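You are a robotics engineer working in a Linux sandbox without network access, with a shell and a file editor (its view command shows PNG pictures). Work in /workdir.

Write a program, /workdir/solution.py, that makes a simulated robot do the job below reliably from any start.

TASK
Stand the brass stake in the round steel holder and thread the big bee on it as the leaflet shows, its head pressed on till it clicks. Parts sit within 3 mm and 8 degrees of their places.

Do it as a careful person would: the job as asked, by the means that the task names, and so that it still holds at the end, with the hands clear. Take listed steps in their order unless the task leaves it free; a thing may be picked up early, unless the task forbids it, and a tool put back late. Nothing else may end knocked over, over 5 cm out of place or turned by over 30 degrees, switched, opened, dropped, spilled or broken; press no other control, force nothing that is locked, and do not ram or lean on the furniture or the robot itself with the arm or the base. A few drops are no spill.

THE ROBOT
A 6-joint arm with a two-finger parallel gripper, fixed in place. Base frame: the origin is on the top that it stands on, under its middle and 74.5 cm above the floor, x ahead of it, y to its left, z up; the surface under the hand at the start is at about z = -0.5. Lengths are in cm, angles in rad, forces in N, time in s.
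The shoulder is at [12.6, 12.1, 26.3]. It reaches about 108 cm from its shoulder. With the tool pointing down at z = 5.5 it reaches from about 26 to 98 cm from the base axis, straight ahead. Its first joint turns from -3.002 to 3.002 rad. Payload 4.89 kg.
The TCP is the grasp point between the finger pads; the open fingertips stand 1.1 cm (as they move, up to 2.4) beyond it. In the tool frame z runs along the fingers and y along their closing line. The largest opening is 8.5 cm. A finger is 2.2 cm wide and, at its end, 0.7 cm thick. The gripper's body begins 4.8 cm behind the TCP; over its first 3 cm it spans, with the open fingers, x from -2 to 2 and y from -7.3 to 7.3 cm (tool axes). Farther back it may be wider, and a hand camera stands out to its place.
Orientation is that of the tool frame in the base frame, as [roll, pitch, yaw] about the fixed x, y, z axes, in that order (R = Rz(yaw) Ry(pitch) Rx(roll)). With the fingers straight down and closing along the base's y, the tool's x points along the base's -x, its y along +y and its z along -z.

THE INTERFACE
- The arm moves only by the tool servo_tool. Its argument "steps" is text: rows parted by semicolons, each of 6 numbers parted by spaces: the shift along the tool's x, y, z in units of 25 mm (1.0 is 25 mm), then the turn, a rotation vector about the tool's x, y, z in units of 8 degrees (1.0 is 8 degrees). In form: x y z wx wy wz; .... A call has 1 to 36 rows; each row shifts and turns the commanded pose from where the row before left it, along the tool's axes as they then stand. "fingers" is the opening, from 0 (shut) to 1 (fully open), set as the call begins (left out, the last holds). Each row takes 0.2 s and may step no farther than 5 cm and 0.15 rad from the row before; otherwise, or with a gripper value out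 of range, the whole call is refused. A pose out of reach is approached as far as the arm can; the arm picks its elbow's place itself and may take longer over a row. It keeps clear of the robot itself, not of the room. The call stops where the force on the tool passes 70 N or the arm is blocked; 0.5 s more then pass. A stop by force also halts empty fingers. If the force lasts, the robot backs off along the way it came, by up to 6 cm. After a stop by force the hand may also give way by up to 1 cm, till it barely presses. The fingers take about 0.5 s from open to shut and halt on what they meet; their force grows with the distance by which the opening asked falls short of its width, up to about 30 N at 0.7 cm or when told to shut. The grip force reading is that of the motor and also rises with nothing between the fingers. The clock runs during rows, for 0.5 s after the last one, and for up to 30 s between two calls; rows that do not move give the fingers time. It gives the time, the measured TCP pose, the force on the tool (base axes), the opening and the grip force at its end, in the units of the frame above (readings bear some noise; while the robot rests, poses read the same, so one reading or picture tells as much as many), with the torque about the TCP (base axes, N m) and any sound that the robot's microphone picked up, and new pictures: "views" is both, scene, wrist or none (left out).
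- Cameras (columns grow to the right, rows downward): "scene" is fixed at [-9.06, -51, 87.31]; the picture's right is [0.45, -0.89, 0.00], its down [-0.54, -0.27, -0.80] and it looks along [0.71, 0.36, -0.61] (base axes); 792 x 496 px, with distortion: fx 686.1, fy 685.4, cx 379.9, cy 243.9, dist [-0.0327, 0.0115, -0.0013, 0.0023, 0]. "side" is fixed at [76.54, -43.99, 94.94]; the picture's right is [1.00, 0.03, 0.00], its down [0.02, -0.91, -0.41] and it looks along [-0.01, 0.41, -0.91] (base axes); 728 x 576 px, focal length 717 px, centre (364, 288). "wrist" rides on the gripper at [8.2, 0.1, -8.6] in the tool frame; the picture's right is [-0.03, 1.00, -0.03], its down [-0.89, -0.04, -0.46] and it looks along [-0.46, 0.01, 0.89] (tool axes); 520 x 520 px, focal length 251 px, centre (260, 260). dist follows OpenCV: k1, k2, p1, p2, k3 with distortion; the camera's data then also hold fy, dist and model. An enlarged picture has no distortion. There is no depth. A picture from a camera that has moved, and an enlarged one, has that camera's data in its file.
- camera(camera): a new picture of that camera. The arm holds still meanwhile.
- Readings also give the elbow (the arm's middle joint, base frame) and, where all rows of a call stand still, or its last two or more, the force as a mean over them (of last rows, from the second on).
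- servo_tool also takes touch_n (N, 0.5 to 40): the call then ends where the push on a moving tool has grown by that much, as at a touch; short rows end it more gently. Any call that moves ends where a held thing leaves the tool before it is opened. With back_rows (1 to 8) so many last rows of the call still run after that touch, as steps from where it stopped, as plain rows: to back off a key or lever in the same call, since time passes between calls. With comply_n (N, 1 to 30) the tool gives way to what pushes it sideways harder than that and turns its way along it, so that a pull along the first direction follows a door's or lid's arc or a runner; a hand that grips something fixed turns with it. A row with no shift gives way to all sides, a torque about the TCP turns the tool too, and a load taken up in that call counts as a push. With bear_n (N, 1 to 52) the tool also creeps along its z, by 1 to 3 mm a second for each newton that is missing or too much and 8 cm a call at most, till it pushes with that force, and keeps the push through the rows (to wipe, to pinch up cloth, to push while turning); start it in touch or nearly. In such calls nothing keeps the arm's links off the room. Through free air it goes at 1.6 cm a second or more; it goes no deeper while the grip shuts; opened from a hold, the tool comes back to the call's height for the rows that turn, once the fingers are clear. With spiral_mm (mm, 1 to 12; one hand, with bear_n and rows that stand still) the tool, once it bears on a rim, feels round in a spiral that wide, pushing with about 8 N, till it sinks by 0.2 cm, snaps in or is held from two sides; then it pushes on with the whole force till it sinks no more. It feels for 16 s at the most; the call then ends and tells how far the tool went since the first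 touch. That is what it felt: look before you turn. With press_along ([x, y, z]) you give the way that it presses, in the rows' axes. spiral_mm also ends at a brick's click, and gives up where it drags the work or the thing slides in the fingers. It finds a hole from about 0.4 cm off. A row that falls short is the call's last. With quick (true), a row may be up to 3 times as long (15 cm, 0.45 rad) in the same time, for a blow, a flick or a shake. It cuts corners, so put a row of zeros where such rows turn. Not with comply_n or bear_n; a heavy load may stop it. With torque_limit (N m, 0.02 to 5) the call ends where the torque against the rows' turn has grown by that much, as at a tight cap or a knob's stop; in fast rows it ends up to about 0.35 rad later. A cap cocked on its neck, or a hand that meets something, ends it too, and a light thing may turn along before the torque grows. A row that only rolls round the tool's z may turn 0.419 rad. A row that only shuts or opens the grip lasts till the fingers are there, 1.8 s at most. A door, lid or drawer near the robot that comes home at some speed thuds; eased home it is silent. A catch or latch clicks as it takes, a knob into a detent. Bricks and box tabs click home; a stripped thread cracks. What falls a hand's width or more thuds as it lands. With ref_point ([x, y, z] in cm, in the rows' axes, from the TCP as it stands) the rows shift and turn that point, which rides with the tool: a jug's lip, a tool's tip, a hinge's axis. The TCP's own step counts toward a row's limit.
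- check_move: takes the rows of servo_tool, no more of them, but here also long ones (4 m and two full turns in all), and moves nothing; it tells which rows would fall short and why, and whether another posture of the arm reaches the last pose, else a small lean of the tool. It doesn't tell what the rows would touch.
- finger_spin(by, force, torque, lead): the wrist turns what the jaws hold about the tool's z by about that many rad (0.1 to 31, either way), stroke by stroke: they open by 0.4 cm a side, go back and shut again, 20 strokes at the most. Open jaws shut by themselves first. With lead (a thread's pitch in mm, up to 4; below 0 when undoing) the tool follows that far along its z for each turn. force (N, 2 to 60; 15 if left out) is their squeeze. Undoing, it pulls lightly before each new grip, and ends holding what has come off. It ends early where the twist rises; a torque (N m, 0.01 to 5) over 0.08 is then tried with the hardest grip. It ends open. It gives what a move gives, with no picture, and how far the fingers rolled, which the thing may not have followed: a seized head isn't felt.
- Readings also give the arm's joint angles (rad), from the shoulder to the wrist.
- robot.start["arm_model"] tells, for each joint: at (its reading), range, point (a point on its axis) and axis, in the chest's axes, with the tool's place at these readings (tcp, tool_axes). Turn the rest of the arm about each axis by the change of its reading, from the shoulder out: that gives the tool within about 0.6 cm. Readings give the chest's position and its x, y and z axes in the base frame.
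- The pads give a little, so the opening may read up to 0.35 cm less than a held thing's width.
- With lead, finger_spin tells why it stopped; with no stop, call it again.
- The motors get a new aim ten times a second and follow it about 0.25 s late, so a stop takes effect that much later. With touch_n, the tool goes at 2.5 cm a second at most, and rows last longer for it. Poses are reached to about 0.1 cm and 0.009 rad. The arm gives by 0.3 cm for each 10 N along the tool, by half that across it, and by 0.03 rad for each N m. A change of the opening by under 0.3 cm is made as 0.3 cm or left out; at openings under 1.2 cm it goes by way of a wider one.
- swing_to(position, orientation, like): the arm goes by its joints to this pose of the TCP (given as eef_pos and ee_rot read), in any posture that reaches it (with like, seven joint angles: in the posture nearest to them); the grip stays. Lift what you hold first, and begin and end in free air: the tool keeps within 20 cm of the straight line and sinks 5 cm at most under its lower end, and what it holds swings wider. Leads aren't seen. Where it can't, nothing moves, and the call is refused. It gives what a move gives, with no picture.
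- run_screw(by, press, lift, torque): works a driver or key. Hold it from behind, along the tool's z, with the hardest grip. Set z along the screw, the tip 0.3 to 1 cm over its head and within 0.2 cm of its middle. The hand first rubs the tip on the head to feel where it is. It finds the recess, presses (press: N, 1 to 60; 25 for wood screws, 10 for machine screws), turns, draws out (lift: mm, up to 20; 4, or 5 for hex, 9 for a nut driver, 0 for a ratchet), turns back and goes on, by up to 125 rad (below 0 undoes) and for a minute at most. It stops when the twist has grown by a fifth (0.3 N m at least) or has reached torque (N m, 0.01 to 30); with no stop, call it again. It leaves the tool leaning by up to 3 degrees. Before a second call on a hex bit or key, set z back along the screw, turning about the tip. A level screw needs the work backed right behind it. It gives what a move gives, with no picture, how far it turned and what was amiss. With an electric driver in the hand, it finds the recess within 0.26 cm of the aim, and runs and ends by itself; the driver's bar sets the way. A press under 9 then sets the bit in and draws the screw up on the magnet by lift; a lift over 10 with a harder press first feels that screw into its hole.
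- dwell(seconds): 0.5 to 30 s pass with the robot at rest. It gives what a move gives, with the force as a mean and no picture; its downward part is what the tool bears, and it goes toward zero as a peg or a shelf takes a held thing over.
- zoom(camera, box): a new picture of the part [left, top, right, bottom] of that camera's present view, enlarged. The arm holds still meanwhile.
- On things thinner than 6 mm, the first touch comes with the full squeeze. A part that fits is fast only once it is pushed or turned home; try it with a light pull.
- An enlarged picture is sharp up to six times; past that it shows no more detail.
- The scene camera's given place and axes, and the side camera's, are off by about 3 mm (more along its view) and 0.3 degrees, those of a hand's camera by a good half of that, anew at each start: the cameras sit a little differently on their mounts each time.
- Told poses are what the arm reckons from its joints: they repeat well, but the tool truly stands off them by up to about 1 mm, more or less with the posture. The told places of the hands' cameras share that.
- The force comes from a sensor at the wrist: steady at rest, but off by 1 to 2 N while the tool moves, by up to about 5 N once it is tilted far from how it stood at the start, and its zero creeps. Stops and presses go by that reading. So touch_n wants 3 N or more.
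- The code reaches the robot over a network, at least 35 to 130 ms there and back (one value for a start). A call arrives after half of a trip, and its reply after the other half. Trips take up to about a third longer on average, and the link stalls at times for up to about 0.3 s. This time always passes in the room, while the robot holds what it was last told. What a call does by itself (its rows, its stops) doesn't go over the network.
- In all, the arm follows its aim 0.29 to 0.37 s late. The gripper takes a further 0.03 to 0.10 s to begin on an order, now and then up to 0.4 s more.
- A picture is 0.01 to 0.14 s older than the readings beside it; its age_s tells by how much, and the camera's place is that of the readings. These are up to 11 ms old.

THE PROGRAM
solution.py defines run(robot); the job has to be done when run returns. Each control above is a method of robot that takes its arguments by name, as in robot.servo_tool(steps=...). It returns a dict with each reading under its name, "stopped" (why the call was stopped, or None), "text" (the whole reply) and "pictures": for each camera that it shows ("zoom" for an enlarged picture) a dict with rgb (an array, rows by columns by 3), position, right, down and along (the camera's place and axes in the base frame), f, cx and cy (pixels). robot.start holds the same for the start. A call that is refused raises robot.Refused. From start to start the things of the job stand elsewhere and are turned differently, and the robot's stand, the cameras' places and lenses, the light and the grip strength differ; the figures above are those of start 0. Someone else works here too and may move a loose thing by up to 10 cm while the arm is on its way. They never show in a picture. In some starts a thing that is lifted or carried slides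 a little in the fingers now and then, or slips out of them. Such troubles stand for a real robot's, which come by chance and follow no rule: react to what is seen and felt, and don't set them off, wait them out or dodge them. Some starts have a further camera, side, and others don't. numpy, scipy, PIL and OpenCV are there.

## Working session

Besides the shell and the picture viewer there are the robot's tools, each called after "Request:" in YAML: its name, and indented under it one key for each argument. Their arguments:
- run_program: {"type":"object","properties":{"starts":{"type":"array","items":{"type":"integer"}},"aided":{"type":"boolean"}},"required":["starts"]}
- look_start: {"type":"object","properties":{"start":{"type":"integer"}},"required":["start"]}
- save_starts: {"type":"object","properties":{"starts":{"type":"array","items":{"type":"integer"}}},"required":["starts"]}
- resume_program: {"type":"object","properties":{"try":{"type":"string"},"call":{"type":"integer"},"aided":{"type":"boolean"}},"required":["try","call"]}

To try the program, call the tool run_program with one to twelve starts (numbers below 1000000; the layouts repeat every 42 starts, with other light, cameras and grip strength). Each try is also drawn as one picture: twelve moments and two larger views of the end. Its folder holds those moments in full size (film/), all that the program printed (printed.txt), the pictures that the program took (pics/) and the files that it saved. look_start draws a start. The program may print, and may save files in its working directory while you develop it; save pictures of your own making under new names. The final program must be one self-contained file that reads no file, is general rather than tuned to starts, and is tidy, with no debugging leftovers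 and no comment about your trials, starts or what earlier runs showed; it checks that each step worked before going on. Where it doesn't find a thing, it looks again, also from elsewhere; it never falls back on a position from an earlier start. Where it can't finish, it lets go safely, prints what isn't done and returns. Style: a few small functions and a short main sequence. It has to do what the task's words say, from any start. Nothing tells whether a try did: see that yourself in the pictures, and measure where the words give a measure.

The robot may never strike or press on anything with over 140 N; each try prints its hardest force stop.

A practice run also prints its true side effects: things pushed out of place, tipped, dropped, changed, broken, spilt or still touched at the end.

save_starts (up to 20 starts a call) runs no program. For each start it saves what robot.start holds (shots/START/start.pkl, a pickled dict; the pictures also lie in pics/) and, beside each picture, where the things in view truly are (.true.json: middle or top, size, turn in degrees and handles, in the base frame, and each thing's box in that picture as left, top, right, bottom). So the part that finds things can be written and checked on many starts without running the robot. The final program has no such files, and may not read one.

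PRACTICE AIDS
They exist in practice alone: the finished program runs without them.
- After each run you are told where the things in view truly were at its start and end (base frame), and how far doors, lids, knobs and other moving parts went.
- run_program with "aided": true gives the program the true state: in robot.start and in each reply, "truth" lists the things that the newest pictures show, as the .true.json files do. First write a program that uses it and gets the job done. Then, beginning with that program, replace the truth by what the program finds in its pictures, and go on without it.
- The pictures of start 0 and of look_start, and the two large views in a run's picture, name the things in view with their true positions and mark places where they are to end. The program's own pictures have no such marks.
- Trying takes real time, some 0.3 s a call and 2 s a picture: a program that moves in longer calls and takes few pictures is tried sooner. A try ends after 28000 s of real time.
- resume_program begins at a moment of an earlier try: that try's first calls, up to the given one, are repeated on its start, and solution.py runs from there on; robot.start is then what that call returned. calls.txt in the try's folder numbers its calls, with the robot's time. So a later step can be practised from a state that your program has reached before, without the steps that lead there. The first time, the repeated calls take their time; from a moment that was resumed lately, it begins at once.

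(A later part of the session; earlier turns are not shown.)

Request:
run_program:
  starts: [5,14,7,1,6,50001]
  aided: true

```text
start 5: the program ran to its end; ended at 729 s after 511 calls; force stops 0; side effects: none; picture: runs/020_start5/film.png
truly, at the start (base frame, cm): round steel holder middle [88.9, 12.3, 1.0], turned -91.0 degrees; brass stake middle [101.6, 3.8, 7.9], turned 4.0 degrees; tapered tail bead middle [78.0, 9.5, 0.3], turned 78.0 degrees; flat bead middle [94.7, -10.4, -0.2], turned 35.0 degrees; flat bead middle [80.7, -7.5, -0.2], turned -64.0 degrees; flat bead middle [108.8, 2.4, -0.2], turned 160.0 degrees; pair of large wings middle [87.4, 2.3, -0.1], turned -12.0 degrees; barrel bead middle [87.4, -9.9, 0.1], turned -6.0 degrees; bee head middle [107.5, 13.9, 0.5], turned 46.0 degrees; cutter leaflet middle [49.9, 32.9, 12.5], turned -5.0 degrees; can strip middle [54.5, 15.6, 0.5], turned -16.0 degrees; strip rest middle [54.5, 15.6, -0.1], turned -16.0 degrees; round punch middle [39.0, 17.3, 2.3], turned -5.0 degrees; round punch middle [38.7, 12.7, 2.3], turned -5.0 degrees; round punch middle [38.3, 8.2, 2.3], turned -5.0 degrees; cutter die middle [57.3, 4.7, 1.8], turned -7.0 degrees
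truly, at the end (base frame, cm): round steel holder middle [88.9, 12.3, 1.0], turned -91.0 degrees; brass stake middle [89.1, 12.5, 7.9], turned -43.0 degrees; tapered tail bead middle [89.1, 12.5, 7.8], turned 78.0 degrees; flat bead middle [89.1, 12.5, 9.4], turned 57.0 degrees; flat bead middle [89.1, 12.6, 10.5], turned -44.0 degrees; flat bead middle [89.2, 12.7, 11.6], turned -111.0 degrees; pair of large wings middle [89.2, 13.5, 12.7], turned -1.0 degrees; barrel bead middle [89.2, 12.8, 14.0], turned 13.0 degrees; bee head middle [89.3, 12.8, 16.5], turned -1.0 degrees; bee leaflet middle [102.7, 28.9, 12.5], turned -5.0 degrees; wooden stake rest middle [101.7, 3.9, 0.8], turned -43.0 degrees; thumb nut middle [71.5, 9.6, 0.0], turned 68.0 degrees; thumb nut middle [73.0, 2.0, 0.0], turned 58.0 degrees
Setback: the stake slipped out of the fingers.
Setback: the barrel bead is not seen in its place.
Setback: the head is not seen in its place.
Not done: the head is not to be found. Not in place: head.

start 14: the program ran to its end; ended at 415 s after 263 calls; force stops 0; side effects: none; picture: runs/020_start14/film.png
truly, at the start (base frame, cm): round steel holder middle [86.3, -10.8, 1.0], turned 156.0 degrees; brass stake middle [94.5, -11.6, 7.9], turned -15.0 degrees; tapered tail bead middle [77.8, -8.0, 0.3], turned -145.0 degrees; flat bead middle [67.8, -23.0, -0.2], turned 26.0 degrees; flat bead middle [79.0, 1.5, -0.2], turned -161.0 degrees; flat bead middle [69.1, -11.7, -0.2], turned -88.0 degrees; pair of large wings middle [94.3, -26.9, -0.1], turned 173.0 degrees; barrel bead middle [97.2, -1.9, 0.1], turned -152.0 degrees; bee head middle [109.6, -7.6, 0.5], turned 173.0 degrees; cutter die middle [48.7, -5.8,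 1.8], turned -1.0 degrees; guide plate middle [49.8, -17.2, 0.0], turned -15.0 degrees; round punch middle [31.8, -9.4, 2.3], turned -10.0 degrees; round punch middle [32.5, -4.9, 2.3], turned -10.0 degrees; round punch middle [31.0, -14.0, 2.3], turned -10.0 degrees; round punch middle [33.3, -0.4, 2.3], turned -10.0 degrees; can strip middle [52.1, 5.0, 0.5], turned -19.0 degrees
truly, at the end (base frame, cm): round steel holder middle [86.3, -10.8, 1.0], turned 156.0 degrees; brass stake middle [86.5, -10.8, 7.9], turned -26.0 degrees; tapered tail bead middle [86.6, -10.8, 7.9], turned -141.0 degrees; flat bead middle [86.7, -10.8, 11.6], turned 37.0 degrees; flat bead middle [86.6, -10.7, 10.5], turned 149.0 degrees; flat bead middle [86.6, -10.8, 9.4], turned -86.0 degrees; pair of large wings middle [87.0, -10.0, 12.8], turned -20.0 degrees; barrel bead middle [86.8, -10.8, 14.0], turned -62.0 degrees; bee head middle [86.8, -10.7, 16.5], turned -20.0 degrees; wooden stake rest middle [94.4, -11.8, 0.8], turned -1.0 degrees; thumb nut middle [63.6, -14.9, 0.0], turned 30.0 degrees; thumb nut middle [64.7, -7.5, 0.0], turned 124.0 degrees; bee leaflet middle [96.3, 14.9, 12.5], turned -8.0 degrees

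start 7: the program ran to its end; ended at 391 s after 243 calls; force stops 0; side effects: none; picture: runs/020_start7/film.png
truly, at the start (base frame, cm): round steel holder middle [104.2, 21.1, 1.3], turned -140.0 degrees; brass stake middle [87.0, 18.4, 8.2], turned -5.0 degrees; tapered tail bead middle [68.7, 16.7, 0.6], turned -82.0 degrees; flat bead middle [95.6, 3.0, 0.1], turned 17.0 degrees; flat bead middle [86.6, 24.8, 0.1], turned 125.0 degrees; flat bead middle [79.3, 14.1, 0.1], turned 67.0 degrees; pair of large wings middle [78.7, 5.8, 0.2], turned -69.0 degrees; barrel bead middle [84.8, 2.1, 0.4], turned -132.0 degrees; bee head middle [70.3, 26.5, 0.8], turned 25.0 degrees; thumb nut middle [66.0, 9.1, 0.3], turned 40.0 degrees; cutter die middle [46.7, 12.7, 2.1], turned 5.0 degrees; guide plate middle [48.3, 3.6, 0.3], turned 2.0 degrees; can strip middle [47.1, 21.0, 0.8], turned 3.0 degrees; thumb nut middle [66.1, 22.4, 0.3], turned 74.0 degrees; strip rest middle [47.1, 21.0, 0.2], turned 3.0 degrees; round punch middle [30.5, 8.0, 2.6], turned 5.0 degrees
truly, at the end (base frame, cm): round steel holder middle [104.2, 21.1, 1.3], turned -140.0 degrees; brass stake middle [103.9, 21.2, 8.2], turned -18.0 degrees; tapered tail bead middle [104.0, 21.2, 8.1], turned 128.0 degrees; flat bead middle [103.8, 21.3, 11.9], turned -55.0 degrees; flat bead middle [103.8, 21.3, 10.8], turned 24.0 degrees; flat bead middle [103.9, 21.3, 9.7], turned -122.0 degrees; pair of large wings middle [104.0, 20.5, 13.1], turned -160.0 degrees; barrel bead middle [103.7, 21.3, 14.3], turned 88.0 degrees; bee head middle [103.6, 21.3, 16.8], turned -160.0 degrees; bee leaflet middle [85.2, 42.9, 12.8], turned 6.0 degrees; wooden stake rest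 middle [87.0, 18.3, 1.1], turned -5.0 degrees; thumb nut middle [66.1, 22.4, 0.3], turned 74.0 degrees

start 1: the program ran to its end; ended at 577 s after 410 calls; force stops 0; side effects: none; picture: runs/020_start1/film.png
truly, at the start (base frame, cm): round steel holder middle [74.0, -5.9, 1.3], turned 64.0 degrees; brass stake middle [80.8, -14.4, 8.2], turned 6.0 degrees; tapered tail bead middle [97.7, -13.7, 0.6], turned 137.0 degrees; flat bead middle [88.1, -23.5, 0.2], turned 120.0 degrees; flat bead middle [61.2, 3.4, 0.2], turned -90.0 degrees; flat bead middle [60.3, -4.7, 0.2], turned 84.0 degrees; pair of large wings middle [57.0, -16.5, 0.2], turned -19.0 degrees; barrel bead middle [90.5, -5.6, 0.4], turned -137.0 degrees; bee head middle [68.9, -22.0, 0.8], turned -13.0 degrees; cutter leaflet middle [37.3, 25.5, 12.9], turned -12.0 degrees; can strip middle [43.2, 7.3, 0.9], turned -1.0 degrees; strip rest middle [43.2, 7.3, 0.2], turned -1.0 degrees; bee leaflet middle [83.6, 13.7, 12.9], turned -13.0 degrees; thumb nut middle [54.0, -3.1, 0.3], turned 61.0 degrees
truly, at the end (base frame, cm): round steel holder middle [74.0, -5.9, 1.3], turned 64.0 degrees; brass stake middle [74.2, -6.0, 8.2], turned 8.0 degrees; tapered tail bead middle [74.2, -6.1, 8.2], turned -96.0 degrees; flat bead middle [74.3, -6.1, 11.9], turned 129.0 degrees; flat bead middle [74.2, -6.1, 10.8], turned -141.0 degrees; flat bead middle [74.3, -6.0, 9.7], turned 84.0 degrees; pair of large wings middle [74.6, -5.4, 13.1], turned -21.0 degrees; barrel bead middle [74.4, -6.2, 14.4], turned -138.0 degrees; bee head middle [74.5, -6.2, 16.8], turned -22.0 degrees; wooden stake rest middle [80.9, -14.3, 1.1], turned -38.0 degrees; bee leaflet middle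 [83.6, 13.7, 12.9], turned -13.0 degrees
Setback: the wings slipped out of the fingers.
Setback: the fingers met something on their way to the wings.
Setback: the head is not seen in its place.
Not done: the head is not to be found. Not in place: head.

start 6: the program ran to its end; ended at 443 s after 292 calls; force stops 0; side effects: none; picture: runs/020_start6/film.png
truly, at the start (base frame, cm): round steel holder middle [75.4, 29.2, 0.8], turned -180.0 degrees; brass stake middle [83.7, 35.2, 7.7], turned 64.0 degrees; tapered tail bead middle [68.4, 18.7, 0.1], turned 158.0 degrees; flat bead middle [88.7, 27.1, -0.3], turned -174.0 degrees; flat bead middle [66.7, 12.3, -0.3], turned -84.0 degrees; flat bead middle [85.9, 12.4, -0.3], turned 62.0 degrees; pair of large wings middle [76.9, 20.1, -0.2], turned -14.0 degrees; barrel bead middle [63.9, 29.2, -0.1], turned 142.0 degrees; bee head middle [98.2, 31.4, 0.3], turned -53.0 degrees; cutter die middle [44.5, 15.8, 1.6], turned 11.0 degrees; guide plate middle [47.8, 5.8, -0.2], turned 21.0 degrees; can strip middle [41.7, 25.5, 0.4], turned 22.0 degrees; thumb nut middle [60.3, 16.0, -0.2], turned 119.0 degrees; strip rest middle [41.7, 25.5, -0.3], turned 22.0 degrees; round punch middle [28.8, 7.1, 2.1], turned 15.0 degrees; round punch middle [27.6, 11.5, 2.1], turned 15.0 degrees
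truly, at the end (base frame, cm): round steel holder middle [75.4, 29.2, 0.8], turned -180.0 degrees; brass stake middle [75.6, 29.1, 7.7], turned 64.0 degrees; tapered tail bead middle [75.6, 29.1, 7.7], turned 167.0 degrees; flat bead middle [75.7, 29.1, 9.2], turned 177.0 degrees; flat bead middle [75.7, 29.1, 10.3], turned -74.0 degrees; flat bead middle [75.7, 29.1, 11.4], turned 71.0 degrees; pair of large wings middle [75.6, 29.9, 12.6], turned 9.0 degrees; barrel bead middle [75.8, 29.1, 13.9], turned 142.0 degrees; bee head middle [75.8, 29.1, 16.4], turned 10.0 degrees; wooden stake rest middle [83.6, 35.3, 0.6], turned 12.0 degrees; bee leaflet middle [79.3, 52.3, 12.4], turned 17.0 degrees; thumb nut middle [60.3, 16.0, -0.2], turned 119.0 degrees; thumb nut middle [58.0, 28.5, -0.2], turned 51.0 degrees
Setback: the head slipped out of the fingers.

start 50001: the program ran to its end; ended at 677 s after 443 calls; force stops 0; side effects: none; picture: runs/020_start50001/film.png
truly, at the start (base frame, cm): round steel holder middle [24.6, -97.7, 1.3], turned 162.0 degrees; brass stake middle [17.8, -74.9, 8.2], turned -41.0 degrees; tapered tail bead middle [25.6, -67.5, 0.6], turned 156.0 degrees; flat bead middle [16.0, -66.6, 0.2], turned 35.0 degrees; flat bead middle [29.9, -72.3, 0.2], turned 30.0 degrees; flat bead middle [12.4, -57.5, 0.2], turned -100.0 degrees; pair of large wings middle [6.8, -64.5, 0.3], turned 83.0 degrees; barrel bead middle [21.6, -54.3, 0.4], turned -97.0 degrees; bee head middle [29.3, -81.1, 0.8], turned -161.0 degrees; thumb nut middle [6.2, -54.5, 0.3], turned 15.0 degrees; wooden stake rest middle [17.8, -75.1, 1.1], turned -56.0 degrees
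truly, at the end (base frame, cm): round steel holder middle [24.6, -97.7, 1.3], turned 162.0 degrees; brass stake middle [24.4, -97.8, 8.2], turned -39.0 degrees; tapered tail bead middle [24.4, -97.8, 8.2], turned -22.0 degrees; flat bead middle [24.4, -97.8, 9.8], turned -125.0 degrees; flat bead middle [24.3, -97.8, 10.9], turned -86.0 degrees; flat bead middle [24.3, -97.8, 11.9], turned 67.0 degrees; pair of large wings middle [25.2, -98.0, 13.2], turned -99.0 degrees; barrel bead middle [24.3, -97.9, 14.4], turned 73.0 degrees; bee head middle [24.2, -98.0, 16.9], turned -98.0 degrees; wooden stake rest middle [17.9, -75.0, 1.1], turned -55.0 degrees; bee leaflet middle [44.6, -70.0, 12.9], turned -79.0 degrees
Setback: the head slipped out of the fingers.
Setback: the yellow flat bead is no longer where it was seen.
Setback: the head slipped out of the fingers.
Setback: the fingers missed the head.
```

```bash
cd /workdir; ls; wc -l src/*; cat src/10_geom.py src/20_shapes.py src/25_kinds.py
```

```text
__pycache__
my
pics
runs
shots
solution.py
src
start0
   82 src/10_geom.py
  110 src/20_shapes.py
   69 src/25_kinds.py
   94 src/30_match.py
  155 src/40_arm.py
  100 src/45_finding.py
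  178 src/50_bench.py
   90 src/60_plan.py
  251 src/70_steps.py
 1129 total
"""Stand the brass stake in the steel holder and build the big bee on it.

Lengths are in cm, angles in rad; poses are 4x4 matrices in the base frame.
"""
import itertools
from contextlib import suppress
from dataclasses import dataclass

import cv2
import numpy as np
from numpy.linalg import inv, norm
from scipy import ndimage
from scipy.spatial.distance import cdist
from scipy.spatial.transform import Rotation

UP = np.array([0.0, 0.0, 1.0])


class Trouble(Exception):
    """A step did not work out and may be tried again."""


class Stuck(Exception):
    """The job cannot go on."""


# ---------------------------------------------------------------- geometry

def pose(position=(0, 0, 0), turn=(0, 0, 0)):
    out = np.eye(4)
    out[:3, :3] = Rotation.from_rotvec(turn).as_matrix()
    out[:3, 3] = position
    return out


def apply(frame, points):
    return np.asarray(points) @ frame[:3, :3].T + frame[:3, 3]


def shifted(frame, by):
    return pose(by) @ frame


def unit(v):
    return v / np.maximum(norm(v, axis=-1, keepdims=True), 1e-9)


def wrap(angle):
    return (angle + np.pi) % (2 * np.pi) - np.pi


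def heading(angle):
    return np.array([np.cos(angle), np.sin(angle), 0.0])


def bearing(v):
    return np.arctan2(v[1], v[0])


def hand_pose(position, azimuth, lean):
    """Tool pose with a level closing line, the camera side facing `azimuth` and raised by `lean`."""
    return pose(position, azimuth * UP) @ pose(turn=(np.pi, 0, 0)) @ pose(turn=(0, lean, 0))


def fingertip(opening):
    """How far the fingertips stand beyond the TCP."""
    return np.sqrt(5.715 ** 2 - (opening / 2 - 0.6) ** 2) - 3.28


def project(pic, points):
    """Pixel of each point; points behind the camera land far outside the picture."""
    d = np.asarray(points) - pic["position"]
    depth = np.maximum(d @ pic["along"], 1e-3)
    return np.stack([pic["cx"] + pic["f"] * (d @ pic["right"]) / depth,
                     pic["cy"] + pic["f"] * (d @ pic["down"]) / depth], -1)


def sample(image, pixels):
    """Image values at a 2-D array of pixels, zero outside the image."""
    return cv2.remap(image, np.clip(pixels, -9, 9999).astype(np.float32), None, cv2.INTER_LINEAR)


# ---------------------------------------------------------------- shapes
# A shape maps the camera's place in the shape's frame to its outline: rows of a point, the
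# tangent there and a half width (0 for an edge, the radius for a wire).

def polyline(corners, spacing=0.08, radius=0.0):
    corners = np.asarray(corners, float)
    sides = np.diff(corners, axis=0)
    ends = np.r_[0, np.cumsum(norm(sides, axis=1))]
    at = np.arange(spacing / 2, ends[-1], spacing)
    i = np.searchsorted(ends, at) - 1
    return np.c_[corners[i] + unit(sides[i]) * (at - ends[i])[:, None], unit(sides[i]), np.full(len(i), radius)]


def circle(z, radius):
    a = np.linspace(0, 2 * np.pi, 73)
    return np.stack([radius * np.cos(a), radius * np.sin(a), np.full(73, z)], 1)


def silhouette(profile, eye, spacing):
    """Outline of a convex turned body given as (height, radius) pairs."""
    points = np.concatenate([circle(z, r) for z, r in profile])
    rays = (points - eye) @ np.linalg.svd((points.mean(0) - eye)[None])[2].T
    hull = cv2.convexHull((1e3 * rays[:, 1:] / rays[:, :1]).astype(np.float32), returnPoints=False)[:, 0]
    return polyline(points[np.r_[hull, hull[0]]], spacing)


def turned(profile, rims=()):
    """Shape of a turned body: its silhouette and the rims on the end that faces the camera."""
    spacing = max(r for _, r in profile) / 22

    def shape(eye):
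        seen = [polyline(circle(z, r), spacing) for z, r in rims if (eye[2] - z) * np.sign(z) > 1]
        return np.concatenate([silhouette(profile, eye, spacing)] + seen)
    return shape


def both_ends(half):
    return [(-z, r) for z, r in half[::-1]] + half


def bore(z, mouth=0.34, radius=0.237):
    return [(z, mouth), (z - mouth + radius, radius)]


def placed(shape, frame):
    def moved(eye):
        outline = shape(apply(inv(frame), eye))
        return np.c_[apply(frame, outline[:, :3]), outline[:, 3:6] @ frame[:3, :3].T, outline[:, 6]]
    return moved


def together(*shapes):
    return lambda eye: np.concatenate([shape(eye) for shape in shapes])


def unhidden(outline, eye, radius):
    """Drop what lies behind a ball of this radius round the origin."""
    rays = unit(outline[:, :3] - eye)
    behind = (outline[:, :3] * rays).sum(1) > 0
    return outline[~behind | (norm(np.cross(rays, eye), axis=1) > radius)]


FEELERS = np.concatenate([polyline([(0.42 * side, 0, 1.14), (0.61 * side, 0, 1.89), (1.1 * side, 0, 2.19)], 0.025, 0.055)
                          for side in (1, -1)])
EYES = np.concatenate([apply(pose(turn=a * UP) @ pose(turn=(1.35, 0, 0)), circle(1.21, 0.165)[:-1:6])
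                       for a in (0.39, -0.39)])
ball_shape = turned([(1.2 * np.sin(a), 1.22 * np.cos(a)) for a in np.linspace(-1.3, 1.3, 9)])
skull_shape = turned([(-1.02, 0.59), (-0.76, 1.03), (-0.33, 1.2), (0.33, 1.2), (0.87, 0.97), (1.15, 0.48)])


def head_shape(eye):
    return np.concatenate([skull_shape(eye), unhidden(FEELERS, eye, 1.15)])


hub_shape = turned(both_ends([(0.49, 0.7), (0.52, 0.67)]), both_ends([(0.52, 0.67), (0.52, 0.29)]))


def wings_shape(eye):
    x = np.array([0.9, 1.93, 2.93, 3.69, 4.43, 4.92, 5.25, 5.44, 4.93, 4.34, 3.57, 2.75, 1.93, 0.9])
    y = np.array([-0.07, -0.27, -0.47, -0.54, -0.34, 0.12, 0.69, 1.38, 1.91, 2.26, 2.39, 2.09, 1.44, 0.58])
    blade = np.c_[x, y, 0.202 * x + 0.058 * y - 0.49]
    return np.concatenate([hub_shape(eye)] + [unhidden(polyline(blade * [side, 1, 1], 0.07), eye, 0.8)
                                              for side in (1, -1)])


def point_shape(eye):
    """A pointed end of the stake, up to z = 0."""
    outline = silhouette([(-1.0, 0.2), (-0.23, 0.2), (0.0, 0.077)], eye, 0.025)
    return outline[outline[:, 2] > -0.6]


def rod_shape(low, high):
    return lambda eye: polyline([low * UP, high * UP], 0.1, 0.2)


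TIP, COLLAR_TOP, HOLE_DEPTH = 16.0, 7.0, 2.8  # along the stake from its foot
collar_shape = placed(turned(both_ends([(0.54, 0.6), (0.58, 0.56)]), [(0.58, 0.56)]), pose(6.4 * UP))
tip_shape = placed(point_shape, pose(TIP * UP))
stake_top_shape = together(collar_shape, rod_shape(COLLAR_TOP + 0.2, TIP - 0.6), tip_shape)
stake_shape = together(stake_top_shape, rod_shape(0.6, 4.6), placed(point_shape, pose(turn=(np.pi, 0, 0))))


def pads_shape(opening):
    """Straight edges of the finger pads in the tool frame."""
    y, z = opening / 2, fingertip(opening)
    edges = np.array([[(0.7, y, z), (-0.7, y, z)], [(-1.1, y, z - 0.4), (-1.1, y, z - 3.2)],
                      [(1.1, y + 0.66, z - 0.4), (1.1, y + 0.66, z - 3.5)]])
    return lambda eye: np.concatenate([polyline(e * [1, side, 1], 0.04) for e in edges for side in (1, -1)])


# ---------------------------------------------------------------- the things of the job

@dataclass(eq=False)
class Kind:
    name: str
    warm: bool  # yellow, brass or wood rather than black or grey
    radius: float
    rests: dict  # for each tilt in degrees at which it can rest, the height of its origin
    shape: object
    balls: list  # (x, y, z, radius) that enclose it

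    def resting(self, tilt, spot=0):
        return pose(spot + self.rests[tilt] * UP, (np.radians(tilt), 0, 0))


@dataclass(eq=False)
class Thing:
    kind: Kind
    frame: np.ndarray
    quality: float = 1.0

    def tilt(self):
        return np.degrees(np.arccos(np.clip(self.frame[2, 2], -1, 1)))

    def lies(self):
        return 15 < self.tilt() < 165

    def is_planted(self):
        return self.kind is STAKE and not self.lies()

    def rest_height(self):
        return self.kind.rests[min(self.kind.rests, key=lambda tilt: abs(tilt - self.tilt()))]

    def grip_point(self):
        along = 0 if self.kind is not STAKE else COLLAR_TOP + 2 if self.lies() else TIP - 1.5
        return apply(self.frame, along * UP)

    def carried_by(self, frame):
        return Thing(self.kind, frame @ self.frame)


def balls_of(things):
    return np.array([[*apply(t.frame, ball[:3]), ball[3]] for t in things for ball in t.kind.balls]).reshape(-1, 4)


def round_kind(name, warm, rests, profile, rims):
    radius = max(r for _, r in profile)
    return Kind(name, warm, radius, rests, turned(profile, rims), [(0, 0, 0, np.hypot(radius, 0.8 * rests[0]))])


FLAT = {0: 0.55, 90: 1.8}, both_ends([(0.4, 1.8), (0.503, 1.755)]), both_ends([(0.503, 1.755)] + bore(0.55))
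YELLOW = round_kind("yellow flat bead", True, *FLAT)
BLACK = round_kind("black flat bead", False, *FLAT)
BARREL = round_kind("barrel bead", True, {0: 0.8, 90: 1.45}, both_ends([(0.405, 1.45), (0.682, 1.333)]),
                    both_ends([(0.682, 1.333)] + bore(0.8)))
TAIL = round_kind("tail bead", False, {0: 1.0, 49: 1.27, 87: 1.55, 180: 1.0},
                  [(-1, 0.815), (-0.51, 1.24), (-0.11, 1.47), (0.19, 1.566), (0.9, 1.6), (1, 1.5)],
                  [(1, 1.5), (-1, 0.815), (-1, 0.34)] + bore(1))
NUT = round_kind("thumb nut", True, {0: 0.7}, both_ends([(0.7, 1.4)]), [(0.7, 0.45)])
REST = round_kind("stake rest", True, {0: 1.5}, both_ends([(1.5, 2.8)]), [(1.5, 2.8)])
HOLDER = round_kind("holder", False, {0: 1.7}, [(1.55, 3.8), (1.7, 3.65)], [(1.7, 0.43), (1.5, 0.22)])
WINGS = Kind("wings", False, 0.7, {0: 0.53}, wings_shape,
             [(0, 0, 0, 0.9), (2, 0.5, 0, 1.1), (-2, 0.5, 0, 1.1), (3.9, 1, 0.3, 1.6), (-3.9, 1, 0.3, 1.6)])
HEAD = Kind("head", False, 1.2, {0: 1.03, 90: 1.2}, head_shape,
            [(0, 0, 0, 1.3), (0.8, 0, 1.9, 0.5), (-0.8, 0, 1.9, 0.5)])
STAKE = Kind("stake", True, 0.2, {0: 0.6, 92.6: 0.92}, stake_shape, [(0, 0, z, 0.9) for z in np.arange(0.5, TIP, 1.5)])
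LEAFLET_ORDER = [STAKE, TAIL, YELLOW, BLACK, YELLOW, WINGS, BARREL, HEAD]
```

```bash
cd /workdir; cat src/30_match.py src/40_arm.py src/45_finding.py
```

```text
# ---------------------------------------------------------------- outline matching

def edge_strength(pic, blur, pixels, normals, widths):
    """Height of the colour step across an outline, and what is left of it beyond the step along it."""
    if blur not in pic:
        smooth = cv2.GaussianBlur(pic["rgb"].astype(np.float32), (0, 0), blur)
        pic[blur] = [cv2.Sobel(smooth, cv2.CV_32F, dx, 1 - dx, scale=0.31 * blur) for dx in (1, 0)]
    flank = normals * (np.maximum(widths, blur) * (widths > 0))[:, None]
    nx, ny = normals.T[:, :, None].astype(np.float32)
    (ax, ay), (bx, by) = ([sample(g, pixels + side) for g in pic[blur]] for side in (flank, -flank))
    product = ((ax * nx + ay * ny) * (bx * nx + by * ny)).sum(-1)
    across = np.sqrt(np.maximum(np.where(widths > 0, -product, product), 0))
    along = np.sqrt(abs(((ax * ny - ay * nx) * (bx * ny - by * nx)).sum(-1)))
    return across, np.maximum(across - 2 * along - 2, 0)


def seen_outline(pic, shape, frame):
    """A shape's outline as far as it is in the picture: points, pixels, normals and half widths."""
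    outline = shape(apply(inv(frame), pic["position"]))
    points = apply(frame, outline[:, :3])
    pixels = project(pic, points)
    along = unit(project(pic, apply(frame, outline[:, :3] + 0.01 * outline[:, 3:6])) - pixels)
    widths = outline[:, 6] * pic["f"] / ((points - pic["position"]) @ pic["along"])
    keep = ((pixels > 3) & (pixels < np.array(pic["rgb"].shape[1::-1]) - 4)).all(1)
    if "fingers" in pic:
        keep &= sample(pic["fingers"], pixels[None])[0] == 0
    return points[keep], pixels[keep], along[keep, ::-1] * [1, -1], widths[keep]


def flow(frame, modes, points):
    """Motion of the points under each mode (a shift and a turn about the frame's origin)."""
    return modes[:, None, :3] + np.cross(modes[:, None, 3:], points - frame[:3, 3])


def nudged(frame, twist):
    return shifted(pose(turn=twist[3:]) @ shifted(frame, -frame[:3, 3]), frame[:3, 3] + twist[:3])


def coarse_match(pic, shape, frame, modes):
    """Best placing of the outline on a grid over the first two modes, and its score."""
    points, pixels, normals, widths = (v[::2] for v in seen_outline(pic, shape, frame))
    if len(points) < 10:
        return frame, 0.0
    motion = flow(frame, modes[:2], points)
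    spans = norm(project(pic, points + motion) - pixels, axis=-1).max(1)
    axes = [np.linspace(-1, 1, 2 * min(int(s / 3) + 1, 35) + 1) for s in spans]
    grid = np.stack(np.meshgrid(*axes), -1).reshape(-1, 2)
    _, clean = edge_strength(pic, 3.0, project(pic, points + np.tensordot(grid, motion, 1)), normals, widths)
    score = (clean / (clean + 15)).mean(1)
    return nudged(frame, grid[score.argmax()] @ modes[:2]), score.max()


def edge_offsets(pic, shape, frame, modes, reach):
    """Per outline point: the distance to the likeliest edge, its change per mode, and its weight."""
    points, pixels, normals, widths = seen_outline(pic, shape, frame)
    if len(points) == 0:
        return np.zeros(1), np.zeros((1, len(modes))), np.zeros(1)
    steps = np.linspace(-reach, reach, 41)
    across, clean = edge_strength(pic, 1.2, pixels + steps[:, None, None] * normals, normals, widths)
    peaks = (across == ndimage.maximum_filter1d(across, 5, axis=0, mode="constant", cval=1e9))
    trust = peaks * clean / (clean + 15)
    best = (trust * np.exp(-(steps[:, None] / reach) ** 2)).argmax(0)
    slopes = ((project(pic, points + 0.01 * flow(frame, modes, points)) - pixels) * normals).sum(-1).T / 0.01
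    return steps[best], slopes, trust[best, np.arange(len(best))]


def refine(pics, shape, frame, modes):
    """Pull the outline onto the edges; gives the pose and the share of the outline that found one."""
    moved = np.zeros(len(modes))
    for reach in (9, 7, 5, 4, 3, 3):
        found = [edge_offsets(pic, shape, frame, modes, reach) for pic in pics]
        offset, slopes, trust = (np.concatenate(v) for v in zip(*found))
        step = np.zeros(len(modes))
        for _ in range(5):
            weight = 0.3 * trust / (1 + ((offset - slopes @ step) / (0.3 * reach)) ** 2) ** 2
            step = np.linalg.solve((slopes.T * weight) @ slopes + np.eye(len(modes)),
                                   (slopes.T * weight) @ offset - moved)
        moved += step
        frame = nudged(frame, step @ modes)
    return frame, np.mean((abs(offset - slopes @ step) < 1.5) & (trust > 0.25))


def match(pics, shape, guesses, modes, tries=1):
    """Fit a shape to the pictures, from the most promising of some guessed poses."""
    starts = sorted((coarse_match(pics[0], shape, guess, modes) for guess in guesses), key=lambda fit: -fit[1])
    return max((refine(pics, shape, frame, modes) for frame, _ in starts[:tries]), key=lambda fit: fit[1])


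def freedom(shifts, turns=(0, 0, 0), axes=np.eye(4)):
    """Modes of a fit: how far it may shift along and turn about each of the axes."""
    modes = np.kron(np.eye(2), axes[:3, :3].T) * np.r_[shifts, turns][:, None]
    return modes[modes.any(1)]


# ---------------------------------------------------------------- the arm

SHOULDER = np.array([6.0, 0.0, 26.3])
TRAVEL_HEIGHT = 31.0


def posture(tool):
    """For tool poses: points along the wrist and forearm, the reach to spare and the last joint's angle."""
    x, z = tool[..., :3, 0], tool[..., :3, 2]
    wrist = tool[..., :3, 3] - 24.2 * z
    out = (wrist - SHOULDER) * [1, 1, 0]
    sine = 13.4 / norm(out, axis=-1, keepdims=True)
    left = unit(out) * sine + np.cross(UP, unit(out)) * np.sqrt(abs(1 - sine ** 2))
    back = unit(np.cross(left, z))
    forearm = wrist + 10 * back - 13.4 * left
    inward = (SHOULDER - forearm) / 81.7
    stretch = norm(inward, axis=-1)
    to_elbow = inward + np.cross(left, unit(inward)) * np.sqrt(np.maximum(1 - stretch ** 2, 0))[..., None]
    points = [wrist + 10 * back] + [forearm + d * to_elbow for d in (0, 9, 18)]
    roll = np.arctan2((np.cross(back, x) * z).sum(-1), (back * x).sum(-1))
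    return np.stack(points, -2), 81.7 * (1 - stretch), roll


def within_reach(tool, spare):
    """Tool poses drawn in toward the shoulder until this much reach is left."""
    tool = tool.copy()
    lack = np.maximum(spare - posture(tool)[1], 0)[..., None]
    tool[..., :2, 3] -= 1.1 * lack * unit(tool[..., :2, 3] - SHOULDER[:2])
    return tool


def way_up(tool):
    """Poses from above a tool pose to the travelling height."""
    rise = np.zeros_like(tool)
    rise[..., 2, 3] = np.maximum(TRAVEL_HEIGHT - tool[..., 2, 3], 0)
    return [within_reach(tool + share * rise, 0.3 + 2 * share ** 2) for share in (0.15, 0.4, 0.7, 1)]


def path(start, goal, step):
    """Poses along a straight line, rolling the hand the way round that its last joint allows."""
    axis = np.cross(start[:3, 2], goal[:3, 2])
    swing = np.arctan2(norm(axis), start[:3, 2] @ goal[:3, 2])
    roll = posture(goal)[2] - posture(start)[2]
    roll += wrap(bearing((pose(turn=swing * unit(axis)) @ start)[:3, :3].T @ goal[:3, 0]) - roll)
    way = goal[:3, 3] - start[:3, 3]
    count = int(max(norm(way) / step, np.hypot(swing, roll) / 0.14)) + 1
    return [nudged(start, t * np.r_[way, swing * unit(axis)]) @ pose(turn=t * roll * UP)
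            for t in np.arange(1, count + 1) / count]


class Arm:
    """Moves the tool and takes pictures with the hand's camera."""

    def __init__(self, robot):
        self.robot = robot
        self.clicked = False
        self.note(robot.start)
        self.view = robot.camera(camera="wrist")["pictures"]["wrist"]
        self.view_tool = self.tool
        self.camera_error = np.zeros(3)
        self.held = None  # the thing in the fingers, with its pose in the tool frame
        self.taken_from = None

    def note(self, reply):
        self.reply = reply
        self.tool = pose(reply["eef_pos"], Rotation.from_euler("xyz", reply["ee_rot"]).as_rotvec())
        self.width = reply["grip_width"]
        self.clicked |= any(sound in str(reply.get("heard")) for sound in ("snap", "click"))

    def move(self, *goals, step=4.0, **options):
        """Go through the poses; False if a touch or a force stopped the arm."""
        poses = [self.tool]
        for goal in goals:
            poses += path(poses[-1], goal, step)
        steps = [inv(a) @ b for a, b in zip(poses, poses[1:] + poses[-1:])]
        rows = [np.r_[s[:3, 3] / 2.5, Rotation.from_matrix(s[:3, :3]).as_rotvec(degrees=True) / 8] for s in steps]
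        for first in range(0, len(rows), 36):
            text = ";".join(" ".join(f"{v:.5f}" for v in row) for row in rows[first:first + 36])
            self.note(self.robot.servo_tool(steps=text, **options))
            if self.held and self.width < self.held.kind.radius:
                name, self.held = self.held.kind.name, None
                raise Trouble(f"the {name} slipped out of the fingers")
            if self.reply["stopped"]:
                return False
        return True

    def go(self, *goals, **options):
        if not self.move(*goals, **options):
            raise Trouble(self.reply["stopped"])

    def travel(self, goal, **options):
        self.go(*way_up(self.tool))
        self.go(*way_up(goal)[::-1], within_reach(goal, 0.3), **options)

    def grip(self, opening):
        self.move(self.tool, fingers=float(np.clip(opening / 8.5, 0, 1)))

    def release(self):
        thing, self.held = self.held.carried_by(self.tool), None
        self.grip(self.width + 1.5)
        return thing

    def holding(self, place):
        """The tool pose that has the held thing at this place."""
        return place @ inv(self.held.frame)

    def look(self, points, margin):
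        """A picture enlarged to show the points and a margin round them."""
        points = apply(self.view_tool @ inv(self.tool), np.atleast_2d(points))
        pixels, size = project(self.view, points), len(self.view["rgb"])
        pad = margin * self.view["f"] / abs((points - self.view["position"]) @ self.view["along"])[:, None]
        low, high = (pixels - pad).min(0), (pixels + pad).max(0)
        half = int(np.clip((high - low).max() / 2, size / 12 + 1, size / 2))
        centre = np.clip((low + high) / 2, half, size - half).astype(int)
        pic = self.robot.zoom(camera="wrist", box=np.r_[centre - half, centre + half].tolist())["pictures"]["zoom"]
        pic = dict(pic, position=pic["position"] - self.tool[:3, :3] @ self.camera_error)
        return dict(pic, fingers=finger_mask(pic, self.tool, self.width))

    def calibrate(self):
        """Find how the camera sits on its bracket from where it sees the open fingers."""
        if self.camera_error.any():
            return
        self.grip(8.5)
        pics = [self.look(apply(self.tool, (0, y, -0.4)), 2.8) for y in (4.6, -4.6)]
        pics = [dict(pic, fingers=0 * pic["fingers"]) for pic in pics]
        guesses = [self.tool @ pose(d * np.array([-0.68, 0, 0.73])) for d in np.arange(-0.8, 0.9, 0.2)]
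        modes = freedom((0.8, 0.8, 0.5), axes=self.tool @ pose(turn=(0, -0.75, 0)))
        seen, quality = match(pics, pads_shape(8.5), guesses, modes, tries=len(guesses))
        if quality > 0.5:
            self.camera_error = (inv(self.tool) @ seen)[:3, 3]


def robot_balls(tools, opening):
    """Per tool pose, balls that enclose the hand and forearm; the six at the fingers' ends come first."""
    y, z = opening / 2, fingertip(opening)
    finger = [(0.6, y + 0.35, z - 0.5, 0.55), (-0.6, y + 0.35, z - 0.5, 0.55), (0, y + 0.6, z - 2.4, 1.2),
              (0, y + 1.6, z - 4.8, 1.6), (0, 4 + 0.3 * y, -6.5, 2.1)]
    body = [(0, 0, -7, 3), (0, 0, -11, 4.2), (0, 0, -16, 4.5), (0, 0, -21, 5), (0, 0, -26, 6),
            (8, 0, -8.8, 3.2), (5.5, 0, -12, 2.6)]
    hand = np.array([(x, side * y, z, r) for x, y, z, r in finger for side in (1, -1)] + body)
    points = hand[:, :3] @ tools[:, :3, :3].transpose(0, 2, 1) + tools[:, None, :3, 3]
    radii = np.r_[hand[:, 3], 6.5, 6.5, 5, 5]
    return np.dstack([np.concatenate([points, posture(tools)[0]], 1), np.tile(radii, (len(tools), 1))])


def finger_mask(pic, tool, opening):
    """Where the fingers hide the view."""
    mask = np.zeros(pic["rgb"].shape[:2], np.uint8)
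    for side, (thick, near, far) in itertools.product((1, -1), ((0.75, -0.05, 3.8), (2.4, 3.0, 6.0))):
        corners = [(x, side * (opening / 2 + y), fingertip(opening) - z)
                   for x in (-1.15, 1.15) for y in (-0.03, thick) for z in (near, far)]
        cv2.fillConvexPoly(mask, cv2.convexHull(project(pic, apply(tool, corners)).astype(np.int32)), 1)
    return mask


# ---------------------------------------------------------------- recognising things

def tones(pic):
    """Per pixel, on a log scale: how green, how warm and how bright it is."""
    logs = np.log(cv2.GaussianBlur(pic["rgb"].astype(np.float32), (0, 0), 1.0) + 8)
    return logs @ np.float32([[-0.5, 1, 1 / 3], [1, 0, 1 / 3], [-0.5, -1, 1 / 3]])


def table_tone(tone):
    likely = tone[tone[..., 0] > abs(tone[..., 1]) / 2 + 0.02]
    if len(likely) < 500:
        raise Trouble("the table is not in view")
    return np.median(likely[likely[:, 0] > 0.6 * np.percentile(likely[:, 0], 90)], axis=0)


def ground_masks(pic):
    """Where a picture shows the green table top, and where the wooden floor."""
    tone = tones(pic)
    green, warm, _ = table_tone(tone)
    table = (tone[..., 0] > 0.55 * green) & (abs(tone[..., 1] - warm) < 0.27)
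    floor = cv2.morphologyEx(np.uint8(tone[..., 1] > warm + 0.4), cv2.MORPH_OPEN, np.ones((45, 45)))
    return np.uint8(table), cv2.dilate(floor, np.ones((7, 7)))


def spun(frame, count):
    """A pose turned about the vertical in equal steps."""
    return [nudged(frame, np.r_[0, 0, 0, 0, 0, 2 * np.pi * i / count]) for i in range(count)]


YAWS = np.array(spun(np.eye(4), 90))
HEAD_TURNS = np.concatenate([YAWS] + [YAWS @ pose(turn=(tilt, 0, 0)) @ roll
                                      for tilt in np.radians([35, 72, 90, 108]) for roll in YAWS[::3]])


def head_pose(pic, centre):
    """The head at this place, standing or lying so that its brass feelers and white eyes fit the picture."""
    tone = tones(pic)
    size = int(0.4 * pic["f"] / norm(centre - pic["position"]))
    thin = cv2.dilate(cv2.morphologyEx(tone, cv2.MORPH_TOPHAT, np.ones((size, size))), np.ones((size // 8 * 2 + 1,) * 2))
    toward = unit(pic["position"] - centre)
    feelers, eyes = (points @ HEAD_TURNS[:, :3, :3].transpose(0, 2, 1) for points in (FEELERS[::3, :3], EYES))
    in_view = (feelers @ toward > 0) | (norm(np.cross(feelers, toward), axis=-1) > 1.2)
    brass = np.minimum(sample(thin, project(pic, centre + feelers))[..., 1] / 0.35, 1) - 0.4
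    white = np.minimum(sample(thin, project(pic, centre + eyes))[..., 2] / 0.8, 1) - 0.45
    score = (brass * in_view).mean(1) + 0.5 * (white * (eyes @ toward > 0.2)).mean(1)
    steady = abs(abs(HEAD_TURNS[:, 2, 2]) - 0.5) > 0.49
    return shifted(HEAD_TURNS[np.argmax(score + 0.04 * steady)], centre)


def is_warm(pic, centre, radius, table):
    rings = centre + np.array([circle(0, share * radius) for share in (0.4, 0.55, 0.7)])
    return np.median(sample(tones(pic), project(pic, rings))[..., 1]) > table[1] + 0.4


def locate(pic, kind, guesses, spread):
    """Fit a thing that rests on the table, within `spread` of one of the guessed poses."""
    if kind is HEAD:
        ball, _ = match([pic], ball_shape, guesses[:1], freedom(spread))
        frame = head_pose(pic, ball[:3, 3])
        modes = np.r_[freedom(spread, (0, 0, 0.1)), freedom((0, 0, 0), (0, 0, 0.2), frame)]
        return Thing(kind, *refine([pic], head_shape, frame, modes))
    swivel = 0.15 if kind is WINGS or Thing(kind, guesses[0]).lies() else 0
    return Thing(kind, *match([pic], kind.shape, guesses, freedom(spread, (0, 0, swivel))))


def resting_poses(kind, tilt, spot):
    """How a thing may lie if a patch of it shows at this spot of the table."""
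    frame = kind.resting(tilt, spot)
    if kind is WINGS:
        return [turn @ pose((x, -0.9, 0)) for turn in spun(frame, 90) for x in (3.7, -3.7)]
    if kind is STAKE:
        return [shifted(turn, turn[:3, 2] * [-6.4, -6.4, 0]) for turn in spun(frame, 180)]
    return spun(frame, 24 if tilt % 180 else 1)


def recognise(pic, spot, size, table, sought):
    """The thing that best explains a patch on the table, if any does. A sought one may have tumbled."""
    warm = is_warm(pic, spot + UP, size, table)
    options = [(kind, 0) for kind in (YELLOW, BLACK, BARREL, TAIL, WINGS, HEAD, NUT, REST, HOLDER)]
    options += [(sought, tilt) for tilt in sought.rests if tilt] if sought else []
    found = [locate(pic, kind, resting_poses(kind, tilt, spot), (0.45, 0.45, 0.4) if kind.radius < 1 else (1.3, 1.3, 0.4))
             for kind, tilt in options
             if kind.warm == warm and -0.9 < max(kind.radius, 1.2) - size < (1.3 if tilt else 0.9)]
    found = [t for t in found if t.quality > 0.35 and abs(t.frame[2, 3] - t.rest_height() - spot[2]) < 2]
    return max(found, key=lambda t: t.quality - 0.08 * (t.tilt() > 15 and t.kind is not HEAD), default=None)


def socket_of(base):
    """Pose of a stake that stands upright in the rest or the holder."""
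    return pose(base.frame[:3, 3] + (STAKE.rests[0] - base.rest_height()) * UP)


SWAY = np.r_[freedom((0, 0, 0), (0.075, 0.075, 0)), freedom((0.1, 0.1, 0.2))]


def stake_standing_in(pic, base):
    stake = Thing(STAKE, *match([pic], stake_top_shape, [socket_of(base)], SWAY))
    return [stake] if stake.quality > 0.35 else []
```

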